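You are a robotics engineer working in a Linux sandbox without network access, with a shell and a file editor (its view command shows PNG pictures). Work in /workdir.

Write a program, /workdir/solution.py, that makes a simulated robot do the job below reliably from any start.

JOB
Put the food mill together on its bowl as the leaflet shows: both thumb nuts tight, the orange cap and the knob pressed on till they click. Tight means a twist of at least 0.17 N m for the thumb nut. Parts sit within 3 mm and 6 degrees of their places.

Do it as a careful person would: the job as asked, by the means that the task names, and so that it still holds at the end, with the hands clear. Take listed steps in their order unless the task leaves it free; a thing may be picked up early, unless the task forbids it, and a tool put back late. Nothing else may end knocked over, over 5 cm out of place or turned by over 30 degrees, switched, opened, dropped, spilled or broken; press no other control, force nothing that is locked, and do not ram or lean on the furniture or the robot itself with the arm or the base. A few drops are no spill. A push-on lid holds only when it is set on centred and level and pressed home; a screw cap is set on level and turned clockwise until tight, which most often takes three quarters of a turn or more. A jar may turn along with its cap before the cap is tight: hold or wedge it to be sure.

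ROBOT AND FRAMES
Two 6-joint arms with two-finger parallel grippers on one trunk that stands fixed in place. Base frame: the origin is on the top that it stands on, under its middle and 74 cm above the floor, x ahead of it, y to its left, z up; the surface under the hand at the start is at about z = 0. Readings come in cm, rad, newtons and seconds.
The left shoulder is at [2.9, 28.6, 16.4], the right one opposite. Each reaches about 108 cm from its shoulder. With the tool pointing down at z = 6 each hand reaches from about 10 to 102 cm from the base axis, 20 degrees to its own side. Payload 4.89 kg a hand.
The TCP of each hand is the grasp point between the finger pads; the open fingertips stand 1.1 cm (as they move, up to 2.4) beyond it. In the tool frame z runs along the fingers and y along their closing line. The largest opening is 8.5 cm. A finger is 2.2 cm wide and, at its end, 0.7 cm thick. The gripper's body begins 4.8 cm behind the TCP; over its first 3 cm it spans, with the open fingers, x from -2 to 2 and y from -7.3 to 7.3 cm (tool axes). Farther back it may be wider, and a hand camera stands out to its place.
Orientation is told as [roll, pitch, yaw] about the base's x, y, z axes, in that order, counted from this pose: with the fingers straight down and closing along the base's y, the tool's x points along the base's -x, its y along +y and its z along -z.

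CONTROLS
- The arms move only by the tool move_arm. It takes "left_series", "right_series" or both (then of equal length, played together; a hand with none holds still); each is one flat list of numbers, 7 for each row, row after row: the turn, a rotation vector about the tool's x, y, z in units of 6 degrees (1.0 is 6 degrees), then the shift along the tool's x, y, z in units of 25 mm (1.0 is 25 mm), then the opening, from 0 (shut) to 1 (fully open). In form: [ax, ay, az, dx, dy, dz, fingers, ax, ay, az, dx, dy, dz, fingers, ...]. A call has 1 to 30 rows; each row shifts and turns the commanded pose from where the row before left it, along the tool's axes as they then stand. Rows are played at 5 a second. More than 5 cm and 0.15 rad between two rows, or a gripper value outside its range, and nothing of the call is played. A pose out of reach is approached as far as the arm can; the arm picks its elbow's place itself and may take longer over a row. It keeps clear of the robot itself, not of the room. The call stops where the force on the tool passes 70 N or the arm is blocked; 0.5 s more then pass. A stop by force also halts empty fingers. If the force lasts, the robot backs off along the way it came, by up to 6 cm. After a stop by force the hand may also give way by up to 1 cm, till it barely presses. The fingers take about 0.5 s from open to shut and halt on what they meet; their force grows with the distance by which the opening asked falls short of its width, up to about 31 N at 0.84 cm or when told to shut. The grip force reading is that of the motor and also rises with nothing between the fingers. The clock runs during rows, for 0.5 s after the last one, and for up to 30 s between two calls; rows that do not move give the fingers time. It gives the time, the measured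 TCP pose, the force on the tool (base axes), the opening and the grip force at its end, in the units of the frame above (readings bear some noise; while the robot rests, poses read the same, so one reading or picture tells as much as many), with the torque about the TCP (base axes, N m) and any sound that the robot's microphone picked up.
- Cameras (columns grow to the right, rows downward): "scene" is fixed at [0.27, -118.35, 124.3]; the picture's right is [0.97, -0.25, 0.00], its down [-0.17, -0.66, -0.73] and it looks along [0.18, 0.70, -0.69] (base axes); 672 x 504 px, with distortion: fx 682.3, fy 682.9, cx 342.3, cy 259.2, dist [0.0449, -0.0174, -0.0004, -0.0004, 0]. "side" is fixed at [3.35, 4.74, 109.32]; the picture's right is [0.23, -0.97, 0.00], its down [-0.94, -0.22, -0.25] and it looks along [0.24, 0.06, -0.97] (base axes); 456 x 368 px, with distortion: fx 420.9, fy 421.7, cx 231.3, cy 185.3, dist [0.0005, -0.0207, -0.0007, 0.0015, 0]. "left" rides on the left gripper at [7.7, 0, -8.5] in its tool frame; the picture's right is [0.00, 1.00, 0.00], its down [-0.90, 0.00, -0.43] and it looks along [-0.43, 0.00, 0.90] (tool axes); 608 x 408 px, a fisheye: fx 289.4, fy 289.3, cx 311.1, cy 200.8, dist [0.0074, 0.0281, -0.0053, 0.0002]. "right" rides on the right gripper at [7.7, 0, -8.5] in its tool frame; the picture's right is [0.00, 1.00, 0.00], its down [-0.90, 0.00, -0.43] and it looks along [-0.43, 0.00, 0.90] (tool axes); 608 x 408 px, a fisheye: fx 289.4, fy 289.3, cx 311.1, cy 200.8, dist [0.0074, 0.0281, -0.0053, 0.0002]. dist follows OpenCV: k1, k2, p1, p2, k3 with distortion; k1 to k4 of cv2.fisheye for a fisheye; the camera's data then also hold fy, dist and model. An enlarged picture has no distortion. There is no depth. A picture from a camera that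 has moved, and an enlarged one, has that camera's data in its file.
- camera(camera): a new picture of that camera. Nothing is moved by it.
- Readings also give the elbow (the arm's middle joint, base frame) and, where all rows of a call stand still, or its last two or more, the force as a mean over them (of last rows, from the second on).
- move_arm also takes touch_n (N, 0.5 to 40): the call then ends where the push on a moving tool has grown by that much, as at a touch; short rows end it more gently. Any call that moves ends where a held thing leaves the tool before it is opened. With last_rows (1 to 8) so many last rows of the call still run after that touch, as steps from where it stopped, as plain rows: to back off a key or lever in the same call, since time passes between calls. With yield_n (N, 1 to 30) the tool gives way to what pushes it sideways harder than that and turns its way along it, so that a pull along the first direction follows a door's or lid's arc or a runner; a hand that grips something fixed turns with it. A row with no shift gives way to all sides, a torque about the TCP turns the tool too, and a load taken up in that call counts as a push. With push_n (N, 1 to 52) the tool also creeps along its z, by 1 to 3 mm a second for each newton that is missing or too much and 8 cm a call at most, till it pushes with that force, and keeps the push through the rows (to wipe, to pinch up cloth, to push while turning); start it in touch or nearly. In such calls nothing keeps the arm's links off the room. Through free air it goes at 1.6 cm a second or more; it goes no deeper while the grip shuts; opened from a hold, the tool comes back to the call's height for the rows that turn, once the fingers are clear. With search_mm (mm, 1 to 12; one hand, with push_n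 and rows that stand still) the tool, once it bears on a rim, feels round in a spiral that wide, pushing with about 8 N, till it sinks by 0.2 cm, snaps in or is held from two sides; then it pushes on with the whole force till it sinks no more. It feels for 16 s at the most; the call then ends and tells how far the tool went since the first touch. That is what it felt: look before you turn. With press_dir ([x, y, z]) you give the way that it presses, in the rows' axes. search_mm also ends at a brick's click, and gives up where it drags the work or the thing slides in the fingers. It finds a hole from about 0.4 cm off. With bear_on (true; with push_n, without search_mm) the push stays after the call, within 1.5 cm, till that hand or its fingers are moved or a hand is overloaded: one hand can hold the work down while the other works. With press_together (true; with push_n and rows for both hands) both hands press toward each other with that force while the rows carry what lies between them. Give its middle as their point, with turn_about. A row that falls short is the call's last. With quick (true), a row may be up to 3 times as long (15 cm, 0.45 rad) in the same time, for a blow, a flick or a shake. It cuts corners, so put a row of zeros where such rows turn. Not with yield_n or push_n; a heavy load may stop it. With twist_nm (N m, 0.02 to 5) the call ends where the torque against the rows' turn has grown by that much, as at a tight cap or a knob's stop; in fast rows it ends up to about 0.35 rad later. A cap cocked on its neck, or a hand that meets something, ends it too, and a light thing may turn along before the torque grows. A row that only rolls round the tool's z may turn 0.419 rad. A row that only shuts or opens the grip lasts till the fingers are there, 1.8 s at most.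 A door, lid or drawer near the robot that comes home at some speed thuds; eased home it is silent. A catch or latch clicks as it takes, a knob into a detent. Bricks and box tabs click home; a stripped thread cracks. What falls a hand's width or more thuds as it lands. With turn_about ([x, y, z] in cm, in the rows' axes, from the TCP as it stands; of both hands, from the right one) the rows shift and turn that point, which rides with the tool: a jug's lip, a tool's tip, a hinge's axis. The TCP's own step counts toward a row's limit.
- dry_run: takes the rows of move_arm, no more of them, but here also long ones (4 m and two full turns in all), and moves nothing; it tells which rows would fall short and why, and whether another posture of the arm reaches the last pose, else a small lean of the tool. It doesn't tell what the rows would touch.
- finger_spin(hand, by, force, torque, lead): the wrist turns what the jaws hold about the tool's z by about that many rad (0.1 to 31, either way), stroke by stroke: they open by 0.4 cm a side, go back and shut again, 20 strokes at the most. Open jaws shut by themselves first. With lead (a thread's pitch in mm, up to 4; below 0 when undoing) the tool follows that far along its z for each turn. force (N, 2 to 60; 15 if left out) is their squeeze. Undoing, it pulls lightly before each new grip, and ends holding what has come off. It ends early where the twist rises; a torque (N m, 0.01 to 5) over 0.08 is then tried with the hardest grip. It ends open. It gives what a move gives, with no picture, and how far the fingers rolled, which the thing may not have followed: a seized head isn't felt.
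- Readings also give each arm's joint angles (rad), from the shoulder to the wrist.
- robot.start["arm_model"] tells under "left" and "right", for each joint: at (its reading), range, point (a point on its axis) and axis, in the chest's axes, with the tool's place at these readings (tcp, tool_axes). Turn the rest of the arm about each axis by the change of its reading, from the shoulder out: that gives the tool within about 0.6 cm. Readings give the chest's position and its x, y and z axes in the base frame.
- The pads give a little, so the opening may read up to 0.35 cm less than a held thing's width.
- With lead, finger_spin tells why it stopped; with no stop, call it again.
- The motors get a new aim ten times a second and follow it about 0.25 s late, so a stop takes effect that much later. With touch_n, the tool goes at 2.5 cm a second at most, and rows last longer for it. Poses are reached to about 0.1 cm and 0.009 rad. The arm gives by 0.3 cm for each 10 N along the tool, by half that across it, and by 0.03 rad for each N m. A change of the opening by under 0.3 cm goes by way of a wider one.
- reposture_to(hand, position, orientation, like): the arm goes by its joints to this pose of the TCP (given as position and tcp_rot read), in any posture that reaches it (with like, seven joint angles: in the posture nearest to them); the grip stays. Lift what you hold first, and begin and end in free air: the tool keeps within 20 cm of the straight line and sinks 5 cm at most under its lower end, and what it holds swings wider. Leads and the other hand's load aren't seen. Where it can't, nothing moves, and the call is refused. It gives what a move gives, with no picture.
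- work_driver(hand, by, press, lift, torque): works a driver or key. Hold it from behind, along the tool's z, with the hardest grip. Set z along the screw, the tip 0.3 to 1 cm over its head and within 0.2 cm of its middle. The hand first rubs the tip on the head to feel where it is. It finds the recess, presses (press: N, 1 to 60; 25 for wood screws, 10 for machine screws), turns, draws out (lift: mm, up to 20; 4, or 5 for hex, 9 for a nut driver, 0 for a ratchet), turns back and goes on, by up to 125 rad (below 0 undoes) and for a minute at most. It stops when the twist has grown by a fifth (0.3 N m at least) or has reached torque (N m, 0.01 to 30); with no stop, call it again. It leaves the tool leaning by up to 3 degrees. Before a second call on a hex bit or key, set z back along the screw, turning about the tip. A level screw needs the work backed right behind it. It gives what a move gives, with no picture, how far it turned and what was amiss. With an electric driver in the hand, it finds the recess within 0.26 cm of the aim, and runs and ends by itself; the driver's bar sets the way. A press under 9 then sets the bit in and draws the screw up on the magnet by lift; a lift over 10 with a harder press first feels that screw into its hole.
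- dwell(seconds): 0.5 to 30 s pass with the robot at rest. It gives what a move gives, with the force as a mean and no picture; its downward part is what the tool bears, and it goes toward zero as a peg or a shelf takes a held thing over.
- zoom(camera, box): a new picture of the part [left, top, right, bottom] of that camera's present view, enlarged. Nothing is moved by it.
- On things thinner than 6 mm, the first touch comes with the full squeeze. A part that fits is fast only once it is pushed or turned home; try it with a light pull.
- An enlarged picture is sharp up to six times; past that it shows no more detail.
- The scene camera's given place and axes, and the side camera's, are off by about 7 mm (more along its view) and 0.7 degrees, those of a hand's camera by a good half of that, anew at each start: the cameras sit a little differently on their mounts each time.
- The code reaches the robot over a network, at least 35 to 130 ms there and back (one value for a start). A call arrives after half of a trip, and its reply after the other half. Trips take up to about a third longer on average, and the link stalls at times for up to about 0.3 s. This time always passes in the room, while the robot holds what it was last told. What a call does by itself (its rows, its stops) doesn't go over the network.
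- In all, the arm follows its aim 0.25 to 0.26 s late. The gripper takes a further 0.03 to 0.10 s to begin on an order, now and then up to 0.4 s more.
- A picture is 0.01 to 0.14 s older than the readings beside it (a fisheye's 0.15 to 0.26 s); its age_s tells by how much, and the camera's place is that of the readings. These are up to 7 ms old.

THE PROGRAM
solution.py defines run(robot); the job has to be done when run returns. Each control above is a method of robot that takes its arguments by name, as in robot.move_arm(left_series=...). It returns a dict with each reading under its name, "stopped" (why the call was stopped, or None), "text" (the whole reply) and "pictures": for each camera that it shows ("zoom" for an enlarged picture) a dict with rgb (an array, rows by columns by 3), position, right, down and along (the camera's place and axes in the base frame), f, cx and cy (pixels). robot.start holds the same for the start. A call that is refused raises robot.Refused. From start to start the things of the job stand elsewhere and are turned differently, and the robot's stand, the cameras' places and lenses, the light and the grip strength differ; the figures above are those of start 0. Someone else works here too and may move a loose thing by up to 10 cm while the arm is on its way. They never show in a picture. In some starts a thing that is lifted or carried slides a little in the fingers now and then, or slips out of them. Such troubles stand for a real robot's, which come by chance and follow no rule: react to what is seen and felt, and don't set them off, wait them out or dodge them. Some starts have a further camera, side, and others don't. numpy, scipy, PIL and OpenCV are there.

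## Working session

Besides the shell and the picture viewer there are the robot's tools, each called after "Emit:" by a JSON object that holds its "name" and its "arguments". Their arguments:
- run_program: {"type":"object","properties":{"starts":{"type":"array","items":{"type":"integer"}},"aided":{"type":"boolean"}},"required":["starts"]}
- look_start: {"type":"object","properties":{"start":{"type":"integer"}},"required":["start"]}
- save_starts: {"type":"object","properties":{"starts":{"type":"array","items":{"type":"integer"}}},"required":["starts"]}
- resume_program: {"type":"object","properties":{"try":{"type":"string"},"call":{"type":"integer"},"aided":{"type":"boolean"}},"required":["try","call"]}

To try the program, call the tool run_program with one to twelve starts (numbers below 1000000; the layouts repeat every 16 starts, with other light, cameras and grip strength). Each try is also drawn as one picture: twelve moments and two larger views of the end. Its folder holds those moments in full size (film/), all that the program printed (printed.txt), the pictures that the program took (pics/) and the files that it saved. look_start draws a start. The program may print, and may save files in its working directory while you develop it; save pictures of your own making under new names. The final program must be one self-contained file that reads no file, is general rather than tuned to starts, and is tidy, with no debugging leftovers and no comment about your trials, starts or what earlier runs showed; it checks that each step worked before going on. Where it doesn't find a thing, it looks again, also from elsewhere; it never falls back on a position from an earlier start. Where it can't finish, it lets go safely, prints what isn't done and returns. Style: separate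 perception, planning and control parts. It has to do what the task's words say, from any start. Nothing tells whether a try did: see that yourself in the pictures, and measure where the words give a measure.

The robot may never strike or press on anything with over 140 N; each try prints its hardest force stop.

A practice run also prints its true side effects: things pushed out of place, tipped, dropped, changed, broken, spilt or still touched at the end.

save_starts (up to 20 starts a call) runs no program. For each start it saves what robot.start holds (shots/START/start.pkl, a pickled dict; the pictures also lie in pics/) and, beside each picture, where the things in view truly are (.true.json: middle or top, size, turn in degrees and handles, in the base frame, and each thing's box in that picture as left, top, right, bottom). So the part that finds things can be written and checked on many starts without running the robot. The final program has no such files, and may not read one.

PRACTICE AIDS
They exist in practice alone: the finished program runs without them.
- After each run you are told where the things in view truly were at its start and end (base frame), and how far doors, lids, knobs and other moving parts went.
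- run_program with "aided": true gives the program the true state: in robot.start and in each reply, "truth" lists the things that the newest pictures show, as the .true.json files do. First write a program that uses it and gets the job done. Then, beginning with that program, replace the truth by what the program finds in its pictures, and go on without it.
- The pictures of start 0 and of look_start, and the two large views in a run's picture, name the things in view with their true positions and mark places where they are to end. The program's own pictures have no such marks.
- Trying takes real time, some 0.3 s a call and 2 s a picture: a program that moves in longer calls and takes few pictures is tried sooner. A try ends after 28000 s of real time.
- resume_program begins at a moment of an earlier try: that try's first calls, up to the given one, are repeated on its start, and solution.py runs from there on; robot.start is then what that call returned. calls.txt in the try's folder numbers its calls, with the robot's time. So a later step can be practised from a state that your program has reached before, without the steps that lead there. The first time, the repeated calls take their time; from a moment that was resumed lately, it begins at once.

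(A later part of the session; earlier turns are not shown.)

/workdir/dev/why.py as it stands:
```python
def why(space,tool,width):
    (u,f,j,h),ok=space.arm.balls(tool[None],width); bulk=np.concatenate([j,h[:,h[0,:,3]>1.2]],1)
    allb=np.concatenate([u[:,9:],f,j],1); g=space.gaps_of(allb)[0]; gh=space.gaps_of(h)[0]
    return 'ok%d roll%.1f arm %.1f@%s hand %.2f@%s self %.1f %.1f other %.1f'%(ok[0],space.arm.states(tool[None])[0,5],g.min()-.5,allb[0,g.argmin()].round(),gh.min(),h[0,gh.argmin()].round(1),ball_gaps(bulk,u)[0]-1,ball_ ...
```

```bash
cd /workdir; cat src/s4_ctrl.py; sed -n 1,330p src/s5_job.py
```

```text
# =============================================================================
# Control: moving, gripping, feeling and taking pictures
# =============================================================================

class Hand:
    """One arm with its gripper and camera. Each move starts from the measured pose."""

    def __init__(self, robot, side, sounds):
        self.robot, self.side, self.sounds = robot, side, sounds
        start = robot.start
        self.arm = Arm(np.add(start["chest position"], start["arm_model"][side]["point"][0]))
        self.lens = start["pictures"][side]
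        self.optics = Optics()
        self.other = None
        self.opening = FULL_OPENING
        self.held = self.held_width = None
        self.held_at = None  # the held thing's pose in the tool frame
        self.taken = None  # a copy of the held thing as it was before it was picked up
        self.read(start)

    def read(self, reply):
        rotation = Rotation.from_euler("xyz", reply[f"{self.side}_tcp_rot"]).as_matrix()
        self.pose = pose(reply[f"{self.side}_position"], rotation) @ FINGERS_DOWN
        self.width = reply[f"{self.side}_gripper_width"]

    def call(self, control, **arguments):
        """Calls one of the robot's controls and takes in what the reply tells."""
        try:
            reply = getattr(self.robot, control)(**arguments)
        except self.robot.Refused as refusal:
            raise Trouble(f"a call was refused: {refusal}") from refusal
        self.sounds += re.findall("snap|pop", str(reply.get("heard")))
        if "time" in reply:
            self.read(reply)
            self.other.read(reply)
            self.check_grip(reply)
            self.other.check_grip(reply)
        return reply

    def check_grip(self, reply):
        left_tool = f"({self.side} hand): the held thing left" in (reply.get("stopped") or "")
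        if self.held and (left_tool or self.width < self.held_width / 2):
            thing, self.held = self.held, None
            raise Trouble(f"the {thing.part.name} slipped out of the fingers")

    @property
    def span(self):
        """How far apart the fingers are or are about to be."""
        return max(self.opening, self.width)

    @property
    def load(self):
        """Points in the tool frame that have to be kept clear along with the hand."""
        if self.held:
            cloud = self.held.part.mesh.cloud
            points = apply(self.held_at, cloud[::len(cloud) // 200 + 1])
            return np.concatenate([points, points[::2] - SAG * self.pose[2, :3]])
        return finger_gap(self.span)

    @property
    def balls(self):
        return [group[0] for group in self.arm.balls(self.pose[None], self.span)[0]]

    def send(self, tools, **options):
        """One call that moves through the tool poses, with a row for each."""
        steps = [inverse(before) @ after for before, after in zip([self.pose, *tools], tools)]
        rows = [[*turn_vector(step) / np.radians(6), *step[:3, 3] / 2.5, self.opening / FULL_OPENING] for step in steps]
        return self.call("move_arm", **{f"{self.side}_series": np.ravel(rows).tolist()}, **options)

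    def play(self, tools, **options):
        """Moves through the tool poses. Returns why the move was stopped, or None.

        Where the arm falls short, it goes back a little the way it came.
        """
        way = [self.pose, *tools]
        for first in range(0, len(tools), 30):
            reply = self.send(tools[first:first + 30], **options)
            if any("out of reach" in key for key in reply):
                reached = np.argmin(np.abs(way - self.pose).sum((1, 2)))
                self.send(steps_between(self.pose, way[max(reached - 2, 0)], 2.0, 0.1))
                raise Trouble(f"the {self.side} arm fell short")
            if reply["stopped"]:
                return reply["stopped"]
        return None

    def line(self, goal, stride=2.0, **options):
        """Moves straight to the goal, by at most `stride` cm a row."""
        return self.play(steps_between(self.pose, goal, stride, 0.1), **options)

    def follow(self, corners):
        """Moves along a planned route, pausing at its corners."""
        stride = 3.0 if self.held else 4.4
        tools = steps_between(self.pose, self.arm.tools(corners[:1])[0], stride, 0.135)
        for first, second in zip(corners, corners[1:]):
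            fine = self.arm.tools(between(first, second, 0.5))
            steps = [inverse(a) @ b for a, b in zip(fine, fine[1:])]
            pace = max(max(np.linalg.norm(s[:3, 3]) / stride, np.linalg.norm(turn_vector(s)) / 0.135) for s in steps)
            count = int(pace * len(steps)) + 1
            tools += [*self.arm.tools(np.linspace(first, second, count + 1)[1:]), fine[-1]]
        if stopped := self.play(tools):
            raise Trouble(f"the {self.side} arm was stopped: {stopped}")

    def rest(self, seconds=0.5):
        self.call("dwell", seconds=seconds)

    def creep_to(self, goal, point=(0, 0, 2), steps=3):
        """Closes in on the goal along the tool's z so that a point of the tool is lined up.

        Every move ends a little off at random, so the sideways misses are averaged over the steps.
        """
        if np.linalg.norm(turn_vector(inverse(self.pose) @ goal)) > 0.008:
            turned = shift(*apply(self.pose, point) - apply(goal, point)) @ goal
            self.play([*steps_between(self.pose, turned, 1.0, 0.05), turned])
        for step in range(steps):
            miss = apply(goal, point) - apply(self.pose, point)
            gain = np.array([1 / (step + 1), 1 / (step + 1), 1 / (steps - step)])
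            aim = shift(*gain * miss) @ self.pose
            self.play([*steps_between(self.pose, aim, 1.0, 0.05), aim])

    def feel_down(self, depth, touch=3.0, stride=0.3):
        """Goes down by that much at the most, and tells whether something was touched."""
        return bool(self.line(shift(z=-depth) @ self.pose, stride, touch_n=touch))

    def press(self, force, tools=None, **options):
        """Pushes straight down with that force, standing still or going through the tool poses."""
        down = (-UP @ self.pose[:3, :3]).tolist()
        return self.play(tools or [self.pose] * 4, push_n=force, press_dir=down, **options)

    def spin(self, by, torque):
        """Turns a nut stroke by stroke, and tells whether the torque was reached."""
        reply = self.call("finger_spin", hand=self.side, by=by, force=15, lead=1.0, torque=torque)
        self.opening = self.width
        return "torque asked for" in (reply["stopped"] or "")

    def set_opening(self, width):
        self.opening = float(np.clip(width, 0, FULL_OPENING))
        self.play([self.pose] * 3)

    def look(self, point, radius, pause=0.5, at_load=False):
        """An enlarged picture of what lies within the radius of the point."""
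        if pause:
            self.rest(pause)
        x, y, z = apply(inverse(self.pose @ self.optics.mount), point)
        lens = self.lens
        angle = np.arctan2(np.hypot(x, y), z)
        pixel = np.array([lens["cx"], lens["cy"]]) + lens["f"] * angle * unit(np.array([x, y]))
        half = np.clip(lens["f"] * np.arctan2(radius, np.linalg.norm([x, y, z])), 40, 200)
        size = np.array(lens["rgb"].shape[1::-1]) - 1
        pixel = np.clip(pixel, half, size - half)
        box = np.round([*(pixel - half), *(pixel + half)]).astype(int).tolist()
        picture = self.call("zoom", camera=self.side, box=box)["pictures"]["zoom"]
        axes = Rotation.from_matrix(np.column_stack([picture[k] for k in ("right", "down", "along")]))
        tool = pose(self.pose[:3, 3], axes.as_matrix() @ CAMERA_MOUNT[:3, :3].T)
        arms = np.concatenate([*self.balls[:2], *self.other.balls])
        screen = [apply(tool, hand_mesh(self.width).triangles)]
        if self.held and not at_load:
            screen.append(apply(tool @ self.held_at, self.held.part.mesh.triangles))
        return View(picture, tool, self.optics, np.concatenate(screen), arms)


# =============================================================================
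# The job: keeping track of the bench, handling parts and assembling the mill
# =============================================================================

class Bench:
    """What is known of the bench, and the moves and pictures that keep it fresh."""

    SURVEY_X, SURVEY_Z, PARKING_Y = 27.0, 30.0, 37.0
    GOOD_SHARE = 0.45

    def __init__(self, robot):
        self.sounds = []
        self.hands = self.left, self.right = [Hand(robot, side, self.sounds) for side in ("left", "right")]
        self.left.other, self.right.other = self.right, self.left
        self.room = Room()
        self.things = mill_things()
        self.bowl, self.hopper, *_, self.crank, self.cap, self.knob = self.things
        self.trays = [Thing(part) for part in TRAYS]
        self.variety = 0.0

    def standing(self, *but):
        """The things whose place is known. What is in a hand has none."""
        return [thing for thing in self.things + self.trays if thing.pose is not None and thing not in but]

    @property
    def mounted(self):
        """Whether the hopper is on the bowl."""
        return self.hopper.pose is not None and self.hopper.raised

    def on_mill(self, thing):
        return self.mounted and thing.pose is not None and (thing is self.bowl or thing.raised)

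    def space(self, hand, things=None):
        things = self.standing() if things is None else things
        return Space(hand.arm, self.room, things, np.concatenate(hand.other.balls), self.variety)

    def go(self, hand, goal, opening=None):
        """Takes the hand to the goal. Its fingers travel at the narrower of their old and their new opening."""
        if opening is not None and opening < hand.opening:
            hand.set_opening(opening)
        hand.follow(plan_route(self.space(hand), hand.pose, goal, hand.span, hand.load))
        if opening is not None and opening > hand.opening:
            hand.set_opening(opening)

    def parking(self, hand):
        return shift(self.SURVEY_X, np.sign(hand.arm.base[1]) * self.PARKING_Y, self.SURVEY_Z) @ FINGERS_DOWN

    def park(self, hand):
        if not np.allclose(hand.pose, self.parking(hand), atol=0.3):
            self.go(hand, self.parking(hand))

    def views_of(self, hand, point, size, tilts, margin=1.0):
        """Goes round the point and yields a picture of it from each slant."""
        eyes = []
        for tilt in tilts:
            self.go(hand, plan_viewpoint(self.space(hand), hand.pose, point, size, tilt, hand.span, hand.load, eyes))
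            view = hand.look(point, 1.05 * size + margin)
            eyes.append(view.eye)
            yield view

    def overview(self):
        """Wide pictures of the whole bench, from two places for each hand."""
        views = []
        for hand in self.hands:
            self.park(hand)
        for hand in self.hands:
            hand.set_opening(FULL_OPENING)
            side = np.sign(hand.arm.base[1])
            views.append(hand.look((24, side * (self.PARKING_Y + 22), 0), 22))
            for y in (side * self.PARKING_Y, side * 12):
                self.go(hand, shift(self.SURVEY_X, y, self.SURVEY_Z) @ FINGERS_DOWN)
                views += [hand.look((19, y, 0), 20), hand.look((44, y, 0), 24, pause=0)]
            self.park(hand)
        return views

    def look_about(self):
        """Yields pairs of slanting pictures of one part of the bench after the other."""
        for x, y in itertools.product((self.room.back - 28, 22), (-28, -4, 20, 44)):
            hand = self.left if y > 0 else self.right
            self.park(hand.other)
            try:
                yield list(self.views_of(hand, np.array([x, y, 0.0]), 14, (0.3, 0.7)))
            except Trouble:
                continue

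    def get_bearings(self):
        """Measures the room, calibrates both cameras on the bowl and finds all things."""
        for hand in self.hands:
            hand.line(shift(x=min(self.SURVEY_X - hand.pose[0, 3], 0)) @ hand.pose, stride=4)
        views = self.overview()
        for hand in self.hands:
            hand.optics.balance([view for view in views if view.optics is hand.optics])
        self.room.measure(views)
        for hand in self.hands:
            self.calibrate(hand, views)
            self.park(hand)
        self.room.measure(views)
        self.take_stock(views)

    def calibrate(self, hand, overview):
        singles = ([view] for view in sorted(overview, key=lambda view: abs(view.eye[1])))
        for views in itertools.chain(singles, self.look_about()):
            if self.bowl.pose is None:
                Search(views[:1], self.room).find([self.bowl])
            if self.bowl.pose is not None:
                self.park(hand.other)
                close = list(self.views_of(hand, self.bowl.middle, BOWL.mesh.radius, (0.2, 0.8, 0.5, 0.8)))
                mount, frame, share = fit_mount(upright([*self.bowl.pose[:2, 3], 0]), close)
                if share > 0.58:
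                    hand.optics.mount, self.bowl.pose = mount, frame
                    return
                self.bowl.pose = None
        raise Trouble("the bowl was not found")

    def take_stock(self, views):
        """Finds all loose things anew, looking again from other places for those that are missing."""
        if self.mounted:
            found = Thing(HOPPER)
            Search(views, self.room, floor=self.hopper.seat[2, 3]).find([found])
            if found.pose is not None:
                self.move_mill(found.pose)
        mill = [thing for thing in self.things if self.on_mill(thing)]
        loose = [thing for thing in self.things + self.trays if thing not in mill]
        Search(views, self.room, mill).find(loose)
        elsewhere = self.look_about()
        while missing := [thing for thing in loose if thing.pose is None and thing.part not in TRAYS]:
            more = next(elsewhere, None)
            if more is None:
                break
            Search(more, self.room, self.standing()).find(missing)
        if self.bowl.pose is not None:
            self.bowl.pose = upright([*self.bowl.middle[:2], 0])
        self.room.clutter = 0.0
        self.room.right = min(-37, *(thing.middle[1] - thing.part.mesh.radius for thing in self.standing())) - 9

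    def move_mill(self, hopper_pose):
        """Takes note of where the hopper now is on the bench, and with it the bowl and all that it carries."""
        new, old = (upright([*frame[:2, 3], 0], yaw_of(frame)) for frame in (hopper_pose, self.hopper.pose))
        for thing in [thing for thing in self.things if self.on_mill(thing)]:
            thing.pose = new @ inverse(old) @ thing.pose

    def locate(self, hand, thing):
        """Measures a thing from close by, and returns the pictures."""
        part = thing.part
        if self.on_mill(thing):
            return self.inspect(hand, thing)
        views = []
        for view in self.views_of(hand, thing.middle, part.mesh.radius, (0.3, 0.8), margin=1.5):
            if not views:
                self.follow_trays(hand, thing)
            views.append(view)
        others = self.standing(thing)
        search = Search(views, self.room, others, thorough=self.variety > 0)
        guesses = [thing.pose, *(frame for _, frame in search.candidates(part, thing.middle)[:1])]
        spread = np.max([*map(part.spread, guesses), [0, 0, 0, 0.05, 0.05, 0]], 0)
        frame, share = fit_best(part, guesses, views, spread, 1.0, reach=0.3 + part.mesh.radius / 12, others=others)
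        if share < self.GOOD_SHARE or search.agreement(part, frame, views) < 0.4:
            raise Trouble(f"the {part.name} is no longer where it was")
        if part.underside:
            frame = which_way_round(part, frame, views, others)
        thing.pose, thing.score = straightened(part, frame), share
        return views

    def follow_trays(self, hand, thing):
        """Measures again a tray whose rim or fittings are close to the thing."""
        for tray in self.standing(*self.things):
            cloud = tray.part.mesh.cloud
            if np.linalg.norm(apply(tray.pose, cloud[cloud[:, 2] > 1]) - thing.middle, axis=1).min() < 4:
                frame, share = self.refit(tray, hand.look(thing.middle, 16, pause=0), turning=0.01)
                if share > self.GOOD_SHARE:
                    tray.pose = frame

    def refit(self, thing, view, turning):
        """The thing's pose in this picture if it has only slid and turned a little, and how well that fits."""
        frame, shares = fit_pose(thing.part, thing.pose, [view], [0.5, 0.5, 1e-3, 1e-3, 1e-3, max(turning, 3e-4)],
                                 0.6, self.standing(thing), basis=pose(thing.pose[:3, 3]))
        return frame, shares[0]

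    def bowl_is_there(self, hand):
        frame, share = self.refit(self.bowl, hand.look(self.bowl.middle, 10.5), turning=0)
        return share > 0.35 and np.linalg.norm(frame[:3, 3] - self.bowl.pose[:3, 3]) < 0.7

    def glance(self, hand, spot, may_turn=True):
        """Follows a slight shift of the mill by a look at that spot of it. Tells whether it was seen."""
        frame, share = self.refit(self.hopper, hand.look(apply(self.hopper.pose, spot), 10.5), 0.05 * may_turn)
        if share > self.GOOD_SHARE:
            self.move_mill(frame)
        return share > self.GOOD_SHARE

    def follow_crank(self, views):
        """Takes note of which way the crank points, since it turns freely."""
        crank = self.crank
        hub = crank.pose[:3, 3]
        if self.on_mill(self.knob):
            x, y, _ = apply(inverse(crank.pose), self.knob.pose[:3, 3])
            crank.pose = swung(crank.pose, hub, np.arctan2(y, x))
            return
        guesses = [swung(crank.pose, hub, angle) for angle in sorted(np.linspace(-1.5, 1.5, 21), key=abs)]
        frame, share = fit_best(CRANK, guesses, views, [0.1, 0.1, 0.1, 0.03, 0.03, 0.1], 0.6,
                                others=self.standing(crank), basis=pose(hub))
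        if share > 0.55 and abs(wrap(yaw_of(frame) - yaw_of(crank.pose))) > 0.03:
            crank.pose = swung(crank.pose, hub, yaw_of(frame) - yaw_of(crank.pose))

    def inspect(self, hand, *things):
        """Measures the mill and these things on it, and returns the pictures."""
        hopper = self.hopper
        wide, close = [], {thing: [] for thing in things if thing is not hopper}
        for view in self.views_of(hand, apply(hopper.pose, (0, 0, 6)), 9.0, (0.35, 0.7), margin=2.0):
            wide.append(view)
            for thing in close:
                close[thing].append(hand.look(thing.middle, thing.part.mesh.radius + 1, pause=0))
        spread = HOPPER.spread(hopper.pose) * ([1, 1, 1, 5, 5, 1] if hopper in things else 1)
        guesses = [hopper.pose @ turn(z=yaw) for yaw in (0, 0.12, -0.12)]
        frame, hopper.score = fit_best(HOPPER, guesses, wide, spread, 0.6, reach=0.8, others=self.standing(hopper))
        if hopper.score < self.GOOD_SHARE:
            raise Trouble("the mill is not where it was")
        self.move_mill(frame)
        if hopper in things:
            hopper.pose, self.bowl.pose = frame, upright([*frame[:2, 3], 0])
        for thing, views in close.items():
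            guesses = [shift(z=lift) @ thing.pose for lift in np.arange(0, min(thing.part.travel, 2.5), 0.6)]
            if thing is self.knob:
                guesses += [swung(thing.pose, self.crank.pose[:3, 3], angle) for angle in (0.15, -0.15, 0.3, -0.3)]
            spread = [0.25, 0.25, 0.15, 0.03, 0.03, 0.05 if thing.part.period else 1e-4]
            frame, thing.score = fit_best(thing.part, guesses, views, spread, 0.55, others=self.standing(thing))
            thing.pose = frame if thing.score > 0.35 else None
        if self.crank.seated:
            self.follow_crank(wide)
        for thing in things:
            if thing.pose is None:
                thing.seated = False
                raise Trouble(f"the {thing.part.name} is not on the mill")
        return [*wide, *itertools.chain(*close.values())]


def straightened(part, frame):
    """The pose without its lean, if that is too slight to be measured."""
    if lean_of(frame) > 0.02 + 0.1 / part.mesh.radius:
        return frame
    middle = part.mesh.middle
    return upright(apply(frame, middle), yaw_of(frame)) @ shift(*-middle)


class Handling:
    """Picks things up, watches them in the hand and sets them down."""

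    def __init__(self, bench):
        self.bench = bench

    def reach(self, hand, thing, grip, views):
        """Brings the open fingers round the thing, after a last look at it. Returns the tool's goal."""
        bench, part = self.bench, thing.form
        bench.go(hand, thing.pose @ grip @ shift(z=-stand_off(part)), part.width + FINGER_PLAY)
        views = [*views, hand.look(thing.middle, 1.05 * part.mesh.radius + 0.8)]
        frame, shares = fit_pose(part, thing.pose, views, part.spread(thing.pose), others=bench.standing(thing))
        if shares[-1] < 0.6 * shares[:-1].mean() and not bench.on_mill(thing):
            raise Trouble(f"the {part.name} is no longer where it was")
        thing.pose = straightened(part, frame)
        tool = thing.pose @ grip
        if hand.line(tool @ shift(z=-1), touch_n=6) or hand.line(tool, touch_n=6):
            raise Trouble(f"the fingers met something on the way to the {part.name}")
        return tool

    def pick(self, hand, thing, grip, views):
        part = thing.form
        tool = self.reach(hand, thing, grip, views)
        hand.set_opening(0)
        width = width_at(part, grip)
        if abs(hand.width - width) > 0.45 or hand.width < width / 2:
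            raise Trouble(f"the fingers did not close on the {part.name}")
        lift = max(LIFT, part.travel + 1) if self.bench.on_mill(thing) else LIFT
        along_pads = (inverse(hand.pose) @ tool)[:3, 3] * [1, 0, 1]
        hand.held, hand.held_at, hand.held_width = thing, shift(*along_pads) @ inverse(grip), hand.width
        hand.taken, thing.pose, thing.fast, thing.seated = replace(thing), None, False, False
        hand.line(shift(z=lift) @ hand.pose, stride=1)
        if self.watch_load(hand):
            sunk = hand.taken.pose[2, 3] + lift - (hand.pose @ hand.held_at)[2, 3]
            if sunk > 0.3:
                hand.line(shift(z=sunk) @ hand.pose, stride=1)

    @staticmethod
    def watch_load(hand):
        """Follows the held thing if it has slid between the pads or swung round them. Tells whether it was seen."""
        part = hand.held.part
        view = hand.look(apply(hand.pose @ hand.held_at, part.mesh.middle), 1.05 * part.mesh.radius + 1.5, at_load=True)
        closing = view.tool[:3, 1]
        down = unit(closing * closing[2] - UP)
        pads = pose(apply(view.tool, (0, 0, 1.5)), np.column_stack([np.cross(closing, down), closing, down]))
        spread = np.array([0.04, 0.04, 0.25, 0.01, 0.015, 0.015 if part.period else 1e-4])
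        changes = [(0, 0, slide, 0, 0, 0) for slide in np.arange(0, min(1.2 * part.mesh.radius, 3), 0.4)]
        if part is HOPPER:
            spread = np.array([0.3, 0.3, 0.4, 0.04, 0.06, 0.06])
            changes += [(0, 0, 0.2, *swing) for swing in itertools.product((0, 0.08, -0.08), repeat=3)]
        elif part in (BRIDGE, CRANK, PADDLE):
            spread[4] = 0.05
            changes += [(0, 0, slide, 0, swing, 0) for slide in (0.1, 0.7) for swing in (0.15, -0.15, 0.35, -0.35)]
        guesses = (nudged(view.tool @ hand.held_at, change, pads) for change in changes)
        frame, share = fit_best(part, guesses, [view], spread, 0.62, basis=pads)
        seen, points = inverse(view.tool) @ frame, part.mesh.landmarks
        if share > 0.35 and np.linalg.norm(apply(seen, points) - apply(hand.held_at, points), axis=1).mean() > 0.2:
            hand.held_at = seen
        return share > 0.35

    @staticmethod
    def release(hand):
        thing, hand.held = hand.held, None
        thing.pose = hand.pose @ hand.held_at
        hand.set_opening(hand.width + 1.2)
        hand.line(hand.pose @ shift(z=-stand_off(thing.part)))

    def set_down(self, hand, near, suits=lambda frame: True):
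        """Lets the held thing go on a free spot of the bench near that point, if possible one that suits."""
        bench, part, grip = self.bench, hand.held.part, inverse(hand.held_at)
        space = bench.space(hand)
        options, spares = itertools.tee(goal for goal in plan_rests(space, hand.taken, grip, near)
                                        if space.gaps(shift(z=LIFT) @ goal @ grip, hand.span, hand.load)[0] > 0.1)
        goal = next(itertools.chain(filter(suits, itertools.islice(options, 90)), spares), None)
        if goal is None:
            raise Trouble(f"there is no room to set the {part.name} down")
        bench.go(hand, shift(z=LIFT) @ goal @ grip)
        hand.feel_down(LIFT + 0.3)
        self.release(hand)

    def back_off(self, hand):
        """Takes the hand out of wherever a step has left it."""
        balls = np.concatenate([hand_balls(hand.width), as_balls(hand.load, 0.2)])
        if self.bench.space(hand).gaps_of(carried(hand.pose[None], balls)).min() > 0.8:
            return
```

```bash
cd /workdir; sed -n 331,720p src/s5_job.py
```

```text
        if hand.held:
            hand.line(shift(z=hand.held.part.travel + HOVER) @ hand.pose, stride=0.6, touch_n=10)
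        else:
            if hand.width > 0.2:
                hand.set_opening(max(hand.opening, hand.width + 1.2))
            hand.line(hand.pose @ shift(z=-5), touch_n=10)


class Job:
    """Puts the parts on the mill one after the other, and checks each."""

    ATTEMPTS = 7
    SNUG, TIGHT = 0.2, 0.3  # N m, both above the 0.17 that is asked for
    STEADIED = (BRIDGE, NUT, CRANK)  # put on while the other hand holds the handle
    PROBES = [(0, 0, 0), *ring(0.12, 0, sides=5), *ring(0.24, 0, sides=9, phase=0.3)]  # along x and y, and about z
    STUD_PROBES = [PROBES[0], (0, 0, 0.014), (0, 0, -0.014), *PROBES[1:6], (0, 0, 0.028), (0, 0, -0.028), *PROBES[6:]]

    def __init__(self, robot):
        self.bench = Bench(robot)
        self.handling = Handling(self.bench)
        self.holder = self.handle_grip = self.mill_yaw = None
        self.holding = None  # the hand that is at the handle

    def run(self):
        bench = self.bench
        bench.get_bearings()
        for thing in bench.things[1:]:
            self.persist(thing.part.name, partial(self.build_up_to, thing))
        self.persist("last check", self.check_all)

    def persist(self, name, step):
        """Tries a step again and again, each time with free hands, a fresh look at the bench and some variety."""
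        bench = self.bench
        for attempt in range(self.ATTEMPTS):
            bench.variety = 15.0 * attempt
            try:
                if attempt:
                    self.free_hands()
                    bench.take_stock(bench.overview())
                    if bench.hopper.seated:
                        doubtful = [thing for thing in bench.things[2:] if bench.on_mill(thing) and not thing.seated]
                        bench.inspect(self.holder.other, *doubtful)
                return step()
            except Trouble as trouble:
                print(f"{name}: {trouble}")
        raise Trouble(f"gave up on the {name}")

    def free_hands(self):
        """Sets down what is held, lets go of the handle and parks both hands."""
        bench = self.bench
        for hand in bench.hands:
            if hand is not self.holding:
                with suppress(Trouble):
                    self.handling.back_off(hand)
        self.let_go_of_handle()
        for hand in bench.hands:
            if hand.held:
                self.make_way(hand)
                self.handling.set_down(hand, hand.pose[:3, 3])
        self.make_way(bench.left)
        bench.park(bench.left)

    def make_way(self, hand):
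        """Parks the other hand. If this one is in its way, this one goes first."""
        try:
            self.bench.park(hand.other)
        except Trouble:
            self.bench.park(hand)
            self.bench.park(hand.other)

    # Choices

    def spaces(self, hand, part, things=None):
        """The spaces in which the hand would take that part and would put it on."""
        bench = self.bench
        space = bench.space(hand, things).beside(hand.other.arm.all_balls(bench.parking(hand.other), FULL_OPENING))
        if part not in self.STEADIED or not bench.mounted:
            return space, space
        return space, space.beside(self.holder.arm.all_balls(bench.hopper.pose @ self.handle_grip, HANDLE_OPENING))

    def seat_of(self, thing):
        seat = thing.host.pose @ thing.seat
        if thing.part is HOPPER:
            return upright(seat[:3, 3], self.mill_yaw)
        return upright(seat[:3, 3], yaw_of(seat if thing.part is CRANK else self.bench.hopper.pose))

    def transfer(self, hand, thing):
        pitches = {NUT: (0,), HOPPER: PITCHES[:5]}.get(thing.part, PITCHES)
        return plan_transfer(*self.spaces(hand, thing.part), thing, self.seat_of(thing), pitches)

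    def workers(self, thing):
        return [self.holder.other] if thing.part in self.STEADIED else self.bench.hands

    def choose_layout(self):
        """Chooses which way the mill is to face and which hand is to hold its handle."""
        bench = self.bench
        loose = [thing for thing in bench.things[2:] if thing.pose is not None]
        to_left = sum(thing.middle[1] - bench.bowl.middle[1] for thing in loose if thing.part in self.STEADIED) < 0
        best = np.inf, None
        for rank, holder in enumerate(bench.hands if to_left else bench.hands[::-1]):
            for swing in np.radians([0, 20, -20, 10, -10, 32, -32, 45, -45, 70, -70, 95, -95]):
                cost = 35 * rank + 25 * abs(swing)
                if cost + 20 < best[0]:
                    self.holder, self.mill_yaw = holder, swing + np.pi * (holder is bench.left)
                    cost += self.layout_cost(loose, best[0] - cost)
                    best = min(best, (cost, (holder, self.mill_yaw, self.handle_grip)), key=lambda entry: entry[0])
        if best[1] is None:
            raise Trouble("there is no room for the mill on the bowl")
        self.holder, self.mill_yaw, self.handle_grip = best[1]

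    def layout_cost(self, loose, limit):
        """What speaks against the layout. Counting stops at the limit."""
        bench = self.bench
        placed = Thing(HOPPER, pose=self.seat_of(bench.hopper))
        cloud = as_balls(apply(placed.pose, HOPPER.mesh.cloud[::10]), 0)
        if bench.space(self.holder, bench.standing(bench.hopper, bench.bowl)).gaps_of(cloud).min() < 0.5:
            return np.inf
        spaces = {hand: self.spaces(hand, HOPPER, [*bench.standing(bench.hopper), placed])[0] for hand in bench.hands}
        self.handle_grip, room = plan_hold(spaces[self.holder], spaces[self.holder.other], placed.pose)
        cramped = max(8 - apply(placed.pose @ self.handle_grip, -Arm.TOOL * UP)[0], 0)
        cost = 100 * (0.6 - room) + 1000 * max(-room, 0) + 5 * cramped
        if cost < limit:
            cost += min(300, *(self.transfer(hand, bench.hopper).cost for hand in bench.hands))
        for thing in loose:
            if cost < limit and np.linalg.norm((thing.middle - placed.middle)[:2]) < 25:
                cost += min(400, *(plan_grip(spaces[hand], thing).cost for hand in bench.hands))
        return cost

    # Steps

    def build_up_to(self, last):
        """Puts on, in their order, all parts up to this one that are not in their places."""
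        parts = self.bench.things[1:self.bench.things.index(last) + 1]
        while pending := [thing for thing in parts if not thing.seated]:
            self.put_on(pending[0])

    def put_on(self, thing):
        """Does for one part whatever is still to be done, and checks it."""
        bench, part = self.bench, thing.part
        if thing.pose is None and bench.mounted:
            thing.pose = self.seat_of(thing)  # not being on the bench, it may have fallen into its place
        if thing.pose is None or thing.host.pose is None:
            raise Trouble("it was not found")
        if part is HOPPER and not thing.sits():
            self.prepare_bowl()
        if thing.sits(part.travel if part in FASTENERS else 0.3) or thing.fast and thing.raised:
            hand = self.return_to(thing)
        else:
            hand = self.bring(thing)
        if part is NUT:
            self.screw_tight(hand, thing)
        self.let_go_of_handle()
        self.make_way(hand)
        if part in (CAP, KNOB):
            self.click(hand, thing)
        self.check(hand, thing)

    def prepare_bowl(self):
        """Measures the bowl while the hands are still free, and chooses how the mill is to stand on it."""
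        bench = self.bench
        if not bench.mounted:
            hand = bench.left if bench.bowl.middle[1] > 0 else bench.right
            self.make_way(hand)
            bench.locate(hand, bench.bowl)
            bench.bowl.pose = upright([*bench.bowl.middle[:2], 0])
        self.choose_layout()

    def bring(self, thing):
        """Takes the thing to its seat. The fingers stay round a nut, and let go of anything else."""
        hand, transfer = self.take(thing)
        if thing.part in self.STEADIED:
            self.hold_handle()
        self.insert(hand, self.line_up(hand, transfer.goal))
        if thing.part is NUT:
            thing.pose, thing.fast, hand.held = hand.pose @ hand.held_at, True, None
        else:
            self.handling.release(hand)
        return hand

    def return_to(self, thing):
        """Comes back to a thing that is on its post. The fingers go round a nut."""
        bench, hand = self.bench, self.holder.other
        self.make_way(hand)
        if thing.part in FASTENERS:
            views = bench.inspect(hand, thing)
            if not thing.sits(thing.part.travel):
                raise Trouble("it has come off its post")
        if thing.part is NUT:
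            self.hold_handle()
            transfer = plan_grip(bench.space(hand), thing, straight=True)
            if not np.isfinite(transfer.cost):
                raise Trouble("it cannot be gripped")
            self.handling.reach(hand, thing, transfer.grip, views)
        return hand

    def take(self, thing):
        """Picks the thing up so that it can go on the mill, first moving it to a better place if need be."""
        bench = self.bench

        def suits(frame):
            moved = replace(thing, pose=frame)
            if moved.fallen:
                return any(plan_grip(self.spaces(hand, HOPPER)[0], moved).cost < REGRIP_COST for hand in bench.hands)
            return any(np.isfinite(self.transfer(worker, moved).cost) for worker in self.workers(thing))

        for _ in range(4):
            costs = {hand: self.transfer(hand, thing).cost for hand in self.workers(thing)}
            if not np.isfinite(min(costs.values())):
                costs = {hand: plan_grip(self.spaces(hand, HOPPER)[0], thing).cost for hand in bench.hands}
            hand = min(costs, key=lambda hand: (costs[hand], np.linalg.norm(thing.middle - hand.arm.base)))
            self.make_way(hand)
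            views = bench.locate(hand, thing)
            transfer = self.transfer(hand, thing) if hand in self.workers(thing) else Transfer(np.inf)
            if np.isfinite(transfer.cost):
                self.handling.pick(hand, thing, transfer.grip, views)
                return hand, transfer
            transfer = plan_grip(bench.space(hand), thing)
            if not np.isfinite(transfer.cost):
                break
            self.handling.pick(hand, thing, transfer.grip, views)
            self.handling.set_down(hand, (hand.pose[:3, 3] + bench.bowl.middle) / 2, suits)
        raise Trouble("it cannot be gripped")

    def hold_handle(self):
        """Steadies the mill by its handle, which also tells exactly which way it faces."""
        hand, bench = self.holder, self.bench
        near = bench.hopper.pose @ self.handle_grip @ shift(z=-HANDLE_STAND_OFF)
        if bench.space(hand).gaps(np.array([near, near @ shift(z=HANDLE_STAND_OFF)]), HANDLE_OPENING).min() < 0.3:
            bench.park(hand.other)
        bench.go(hand, near, HANDLE_OPENING)
        if not bench.glance(hand, (0, -6, 6)):
            raise Trouble("the mill is not where it was")
        self.holding = hand
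        tool = bench.hopper.pose @ self.handle_grip
        if hand.line(tool @ shift(z=-1), touch_n=5) or hand.line(tool, touch_n=5):
            raise Trouble("the fingers met something on the way to the handle")
        hand.set_opening(0)
        if abs(hand.width - HANDLE_WIDTH) > 0.45:
            raise Trouble("the fingers did not close on the handle")
        bench.move_mill(upright(bench.hopper.pose[:3, 3], yaw_of(hand.pose @ inverse(self.handle_grip))))

    def let_go_of_handle(self):
        if self.holding:
            self.holding, hand = None, self.holding
            hand.set_opening(HANDLE_OPENING)
            hand.line(hand.pose @ shift(z=-HANDLE_STAND_OFF))

    def line_up(self, hand, goal):
        """Brings the held thing over its seat. Returns its goal as seen from there."""
        bench, thing = self.bench, hand.held
        guide = thing.guide
        spin = turn(z=yaw_of(goal) - yaw_of(self.seat_of(thing)))

        def hover():
            bench.go(hand, shift(z=thing.part.travel + HOVER) @ self.seat_of(thing) @ spin @ inverse(hand.held_at))
            if not self.handling.watch_load(hand):
                raise Trouble("it cannot be made out in the fingers")

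        hover()
        if guide is bench.bowl:
            if not bench.bowl_is_there(hand):
                raise Trouble("the bowl is no longer where it was")
        elif not bench.glance(hand, (0, 0, 6), may_turn=not self.holding) and not self.holding:
            bench.inspect(hand)
            hover()
        if guide not in (bench.bowl, bench.hopper):
            view = hand.look(apply(guide.pose, thing.post), 3.0, pause=0)
            spread = [0.15, 0.15, 1e-3, 1e-3, 1e-3, 1e-3]
            frame, shares = fit_pose(guide.part, guide.pose, [view], spread, 0.25, bench.standing(guide))
            if shares[0] > bench.GOOD_SHARE:
                guide.pose = frame
        goal = self.seat_of(thing) @ spin
        goal[:2, 3] = apply(guide.pose, thing.post)[:2]
        if bench.space(hand).gaps(goal @ inverse(hand.held_at), hand.width)[0] < -0.1:
            raise Trouble("it has slid too far in the fingers")
        return goal

    def insert(self, hand, goal):
        """Lowers the held thing to its seat. Where it catches, it is lifted and tried a little to the side."""
        thing = hand.held
        stages = [(goal, 0.0, self.PROBES)]
        if thing.part is BRIDGE:
            on_studs = pose(self.seat_of(thing)[:3, 3], goal[:3, :3])
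            stages = [(goal, 1.6, self.PROBES), (on_studs, 0.0, self.STUD_PROBES)]
        height = thing.part.travel + 0.4
        for aim, until, probes in stages:
            for x, y, yaw in probes:
                hand.creep_to(shift(x, y, height) @ aim @ turn(z=yaw) @ inverse(hand.held_at), hand.held_at[:3, 3])
                touched = hand.feel_down(height - until + (0 if until else 0.5))
                height = (hand.pose @ hand.held_at)[2, 3] - goal[2, 3]
                through = height < max(0.45, 0 if touched else until + 0.3)
                if self.thread_takes(hand) if thing.part is NUT else through:
                    break
                height += 0.35
            else:
                raise Trouble("it does not go down to its seat")

    @staticmethod
    def thread_takes(hand):
        """Gives the held nut a first turn, and tries it with a light pull."""
        start = hand.pose
        room = Arm.ROLL_LIMIT - hand.arm.states(start[None])[0, 5]
        hand.press(3, [start @ turn(z=angle) for angle in np.linspace(0, min(2.0, room), 11)[1:]])
        if hand.line(shift(z=0.4) @ hand.pose, stride=0.1, touch_n=3):
            return True
        hand.line(shift(z=0.5) @ start)
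        return False

    def screw_tight(self, hand, nut):
        """Spins the nut down until the wrist feels enough twist, and then gives it a little more."""
        if not any(hand.spin(31, self.SNUG) for _ in range(4)):
            raise Trouble("it does not get tight")
        hand.spin(1.0, self.TIGHT)
        nut.pose = self.seat_of(nut)
        hand.line(hand.pose @ shift(z=-stand_off(NUT)))

    def listen(self, thing):
        """Takes in what was heard while working on the thing. A push on the knob can lever the cap off."""
        while self.bench.sounds:
            if self.bench.sounds.pop(0) == "snap":
                thing.fast = True
            else:
                self.bench.cap.fast = self.bench.cap.seated = False

    def click(self, hand, thing):
        """Makes the cap or the knob click, unless it already has."""
        self.listen(thing)
        for _ in range(2):
            if not thing.fast:
                self.press_on(hand, thing)
                self.listen(thing)
        if not thing.fast:
            raise Trouble("it does not click")

    def press_on(self, hand, thing):
        """Presses the cap or the knob with the shut fingertips, harder and harder, until something is heard."""
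        bench = self.bench
        top = apply(thing.pose, (0, 0, thing.part.mesh.high[2]))
        tools = np.array([upright(top, yaw) @ turn(y=pitch) @ FINGERS_DOWN @ shift(z=-fingertip(0))
                          for pitch in np.radians([0, 15, -15, 30, -30]) for yaw in np.radians(range(0, 360, 15))])
        gaps = bench.space(hand, bench.standing(thing)).gaps(tools, 0)
        outward = thing.host.pose[:3, 0] * [1, 1, 0]
        costs = np.abs(hand.arm.states(tools)[:, 5]) + 20 * np.maximum(1 - gaps, 0) + 40 * (1 + tools[:, 2, 2])
        tool = tools[np.argmin(costs)]
        bench.go(hand, shift(z=1.5) @ tool, opening=0.0)
        hand.creep_to(shift(z=0.5) @ tool)
        hand.feel_down(1.2, touch=2, stride=0.1)
        steps = [(force, 0.0) for force in (4, 8, 12, 16)] if thing.part is CAP else [(2.5, 0.08)] * 6 + [(4, 0.0)]
        for force, slide in steps:
            if bench.sounds:
                break
            hand.press(force, [shift(*slide * outward) @ hand.pose] * 4)
        hand.line(shift(z=2.5) @ hand.pose, stride=0.6)

    def check(self, hand, *things):
        """Makes sure from two sides that the things sit in their places."""
        self.bench.inspect(hand, *things)
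        for thing in things:
            thing.seated = thing.sits(0.5 if thing.part in (CAP, KNOB) else 0.3)
        for thing in things:
            if not thing.seated:
                raise Trouble(f"the {thing.part.name} does not sit in its place")
            if thing.part is HOPPER:
                thing.pose = upright((thing.host.pose @ thing.seat)[:3, 3], yaw_of(thing.pose))

    def check_all(self):
        """Looks once more at what holds the mill together, after mending what an earlier look found amiss."""
        bench = self.bench
        self.build_up_to(bench.knob)
        self.make_way(self.holder.other)
        self.check(self.holder.other, *(thing for thing in bench.things if thing.part in FASTENERS))
        self.listen(bench.knob)
        if not bench.cap.fast:
            raise Trouble("the cap has come off")


def run(robot):
    job = Job(robot)
    try:
        job.run()
    except Trouble as trouble:
        print(f"Stopped: {trouble}.")
    for _ in range(3):
        try:
            job.free_hands()
            break
        except Trouble as trouble:
            print(f"While letting go: {trouble}.")
    undone = [thing.part.name for thing in job.bench.things[1:] if not thing.seated]
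    print(f"Not done: {', '.join(undone)}." if undone else "The mill is assembled.")
```

```bash
cd /workdir; export OMP_NUM_THREADS=1; sed -n 60,200p dev/sim.py; (NL=80 timeout 570 python3 dev/sim.py 5 0.1 0.3 38 > /tmp/a.txt 2>&1 & NL=80 timeout 570 python3 dev/sim.py 6 0.1 0.3 43 45 > /tmp/b.txt 2>&1; wait); cat /tmp/a.txt /tmp/b.txt | cut -c1-180
```

```text
    for a,c in zip([h.pose,*tools],tools):
        s=inverse(a)@c
        assert np.linalg.norm(s[:3,3])<5 and np.linalg.norm(turn_vector(s))<(.419 if np.linalg.norm(turn_vector(s)[:2])<.01 else .15),'row too long'
    t=W.held.get(h); caller=traceback.extract_stack(limit=4); names=[f.name for f in caller]
    if abs(h.opening-h.width)>.01:
        if h.opening>h.width or not t and h not in W.grips:
            W.held.pop(h,None); W.grips.pop(h,None); t=None; h.width=max(h.opening,0); 
            if h.opening<.1:
                for x in W.true[:-2]:
                    q=apply(inverse(h.pose)@x.pose,x.part.mesh.cloud); m=(abs(q[:,0])<1.1)&(abs(q[:,1])<W.last.get(h,4)/2)&(q[:,2]<fingertip(x.form.width))&(q[:,2]>-3)
                    if m.sum()>1:
                        h.width=max(np.ptp(q[m,1]),.3)
                        if 'hold_handle' in names: W.grips[h]=x
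                        else:
                            x.pose=h.pose@shift(y=-(q[m,1].max()+q[m,1].min())/2)@inverse(h.pose)@x.pose
                            t=W.held[h]=x; W.at[h]=inverse(h.pose)@x.pose; W.slip[h]=W.rng.random()<W.pslip
                        break
            W.last[h]=h.width
    stopped=None; poses=[]
    if 'push_n' in o:
        if not t: b.sounds.append('snap')
        h.pose=tools[-1]; 
        if t: t.pose=h.pose@W.at[h]; W.threaded=True
        return None
    if 'thread_takes' in names: return 'touch'
    if 'feel_down' in names and not t: return 'touch'
    for tool in tools:
        if t:
            t.pose=tool@W.at[h]
            if 'feel_down' in names and t.pose[2,3]<(z:=floor_of(h,t)):
                tool=shift(z=z-t.pose[2,3])@tool; t.pose=tool@W.at[h]; stopped='touch'
        poses.append(tool)
        if stopped: break
    if len(tools)>3 or 'line' in names:
        sp=tspace(h); g=sp.gaps(np.array(poses),h.width,apply(W.at[h],t.part.mesh.landmarks) if t and 'follow' in names else None)
        if g.min()<(0 if 'follow' in names else -.2): log('HIT %.1f'%g.min(),names[:3],h.side,why(sp,poses[g.argmin()],h.width))
    h.pose=shift(*W.rng.normal(size=3)*.03)@poses[-1] if np.abs(poses[-1]-h.pose).max()>1e-6 and not stopped else poses[-1]
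    if t: t.pose=h.pose@W.at[h]
    if t and W.slip[h] and W.rng.random()<.5 and ('pick' in names or 'follow' in names) and 'set_opening' not in names:
        rests=[np.eye(4),*t.part.other_rests]; k=W.rng.integers(len(rests)); log('slip',t.part.name,k)
        t.pose=drop_spot(t,t.middle,5,rests[k]); del W.held[h]; h.width=0; h.check_grip({})
    return stopped
Hand.play=play
def spin(h,by,torque):
    t=W.held.pop(h,None) or near(NUT,h.pose)[0]; t.pose[2,3]=12.8; h.width=h.opening=3.55; W.calls+=1
    g=tspace(h,[t]).gaps(h.arm.tools(np.array([[*h.pose[:3,3],0,0,r] for r in SPIN_ROLLS])),3.6)
    if g.min()<-.3: log('spin gap %.1f'%g.min())
    return True
Hand.spin=spin
_reach=Handling.reach
def reach(s,h,th,g,v):
    if W.rng.random()<W.pmove and not s.bench.on_mill(th):
        t=near(th.part,th.pose)[0]
        if lean_of(t.pose)<.2: t.pose=drop_spot(t,t.middle,7,np.eye(4)); log('moved',t.part.name)
    return _reach(s,h,th,g,v)
Handling.reach=reach
_pg=plan_grip
def plan_grip(space,thing,straight=False):
    r=_pg(space,thing,straight); pitches=(0,) if straight else None
    if os.environ.get('V')=='2' and not np.isfinite(r.cost):
        g,_=grips_on(thing.part,pitches or (PITCHES if lean_of(thing.pose)<1 else (45,-45,60,-60,90,-90,115,-115)),True); tl=(thing.pose@g).reshape(-1,4,4)
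        gp=np.min([space.gaps(tl@shift(z=-k),thing.part.width+FINGER_PLAY) for k in (0,stand_off(thing.part))],0); k=gp.argmax()
        log('nogrip',show(thing.pose),'%.2f'%gp[k],why(space,tl[k],thing.part.width+FINGER_PLAY))
    return r
_pr=plan_rests
def plan_rests(space,taken,grip,near):
    if os.environ.get('V'): log('rests',taken.part.name,show(grip),show(taken.pose),bench_gap(grip,taken.form),near.round())
    return _pr(space,taken,grip,near)
def which_way_round(part,frame,views,others): return frame
_route=plan_route
def plan_route(*a):
    t=time.time()
    try: return _route(*a)
    except Trouble as e:
        log('route:',e,[f.name for f in traceback.extract_stack(limit=5)][:3],why(a[0],a[1],a[3]),'->',why(a[0],a[2],a[3])); raise
    finally:
        if time.time()-t>4: log('slow route %.0f'%(time.time()-t))
_pv=plan_viewpoint
def plan_viewpoint(space,start,point,*a):
    try: return _pv(space,start,point,*a)
    except Trouble:
        log('view:',point.round(),space.arm.base,[f.name for f in traceback.extract_stack(limit=5)][:3],[show(h.pose) for h in W.job.bench.hands]); raise
def scatter(rng):
    small=[t for t in W.true[3:11] if t.part is not BRIDGE]; placed=[t for t in W.true if t not in small and t is not W.true[0]]
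    for t in [W.true[0],*small]:
        rims=cKDTree(np.concatenate([(lambda c:c[c[:,2]>.55])(apply(o.pose,o.part.mesh.cloud)) for o in placed if o.part in TRAYS])[:,:2])
        rest=cKDTree(np.concatenate([apply(o.pose,o.part.mesh.cloud) for o in placed if o.part not in TRAYS])[:,:2])
        for k in range(5000):
            p=rng.uniform([19,2],[38,18]) if t.part is BOWL else rng.uniform([11,-37],[W.room.back-13,23])
            f=upright([*p,0],rng.uniform(0,6.28))@(shift(z=.066)@turn(y=.12) if t.part is CRANK else np.eye(4)); c=apply(f,t.part.mesh.cloud)
            l=apply(inverse(W.room.leaflet),c); inside=[(np.abs(apply(inverse(o.pose),f[:3,3])[:2])<o.part.mesh.high[:2]).all() for o in W.true[-2:]]
            if inside[0] or ((l[:,0]>-3)&(abs(l[:,1])<25)).any() or ((c[:,0]<10.5)&(abs(c[:,1])<7.5)).any(): continue
            if t.part is BOWL and (inside[1] or c[:,0].max()>W.room.back-28): continue
            if rims.query(c[:,:2])[0].min()>(2 if t.part is BOWL else .15) and rest.query(c[:,:2])[0].min()>2.5 and np.linalg.norm(p-W.true[0].pose[:2,3])>6*(t.part is not BOWL): break
        t.pose=shift(z=.4*inside[1])@f; placed.append(t)
def simulate(s,seed,pslip,pmove):
    global RANDOM
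    RANDOM=np.random.default_rng(0)
    src=fake(s); W.true=src.bench.things+src.bench.trays; W.room=src.bench.room; W.room.right=-60
    W.rng=np.random.default_rng(seed*100+s); W.out=[]; W.held={}; W.grips={}; W.at={}; W.slip={}; W.last={}; W.pics=W.calls=W.rows=0; W.pslip,W.pmove=pslip,pmove
    if s>=100: scatter(np.random.default_rng(s))
    elif pmove and W.rng.random()<.3: W.true[0].pose=drop_spot(W.true[0],W.true[0].middle,7,np.eye(4)); log('bowl',W.true[0].middle.round())
    rb=src.bench.left.robot; job=W.job=Job(rb); t0=time.time(); _J=globals()['Job']
    globals()['Job']=lambda r:job
    try: run(rb)
    except Exception: log(traceback.format_exc()[-400:])
    globals()['Job']=_J
    __builtins__.print('== %d/%d calls %d pics %d rows %d cpu %.0f %s %.0f'%(s,seed,W.calls,W.pics,W.rows,time.time()-t0,job.holder and job.holder.side,np.degrees(job.mill_yaw or 0)),*[l[:420] for l in W.out if 'assembled' not in l][:NL],W.out[-1][:80] if len(W.out)>NL else '',sep='\n  ',flush=True)
if __name__=='__main__':
    seed,ps,pm=int(sys.argv[1]),float(sys.argv[2]),float(sys.argv[3])
    for s in sys.argv[4:]: simulate(int(s),seed,ps,pm)
== 38/5 calls 1156 pics 354 rows 4208 cpu 100 left 160
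  slip thumb nut 2
  P: thumb nut: the thumb nut slipped out of the fingers
  slip thumb nut 0
  P: thumb nut: the thumb nut slipped out of the fingers
  moved thumb nut
  P: thumb nut: the fingers did not close on the thumb nut
  slip thumb nut 0
  P: thumb nut: the thumb nut slipped out of the fingers
  moved thumb nut
  P: thumb nut: the fingers did not close on the thumb nut
  moved thumb nut
  P: thumb nut: the fingers did not close on the thumb nut
  moved thumb nut
  P: thumb nut: the fingers did not close on the thumb nut
  moved crank
  P: crank: the fingers did not close on the crank
  moved crank
  P: crank: the fingers did not close on the crank
  moved knob
  P: knob: the fingers did not close on the knob
  moved knob
  P: knob: the fingers did not close on the knob
  moved knob
  P: knob: the fingers did not close on the knob
  moved knob
  P: knob: the fingers did not close on the knob
  moved knob
  P: knob: the fingers did not close on the knob
  P: knob: it cannot be gripped
  moved knob
  P: knob: the fingers did not close on the knob
  P: Stopped: gave up on the knob.
  P: Not done: knob.
  
== 43/6 calls 662 pics 196 rows 2576 cpu 103 left 135
  bowl [19.  5.  4.]
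  moved hopper
  HIT -0.3 ['reach', 'reach', 'line'] left ok1 roll0.5 arm 2.5@[11. 28. 29.  5.] hand -0.29@[34.  40.6  7.1  0.6] self 4.4 10.3 other 24.8
  HIT -0.3 ['reach', 'reach', 'line'] left ok1 roll0.5 arm 2.5@[11. 28. 29.  5.] hand -0.32@[34.  40.6  7.   0.6] self 4.3 10.3 other 25.8
  P: hopper: the fingers did not close on the hopper
  slow route 12
  slip sleeve 1
  P: sleeve: the sleeve slipped out of the fingers
  P: sleeve: the sleeve does not sit in its place
  slow route 9
  
== 45/6 calls 737 pics 210 rows 2796 cpu 69 right -10
  moved paddle
  P: paddle: the fingers did not close on the paddle
  moved crank
  P: crank: the fingers did not close on the crank
  moved orange cap
  P: orange cap: the fingers did not close on the orange cap
  moved knob
  P: knob: the fingers did not close on the knob
  
```

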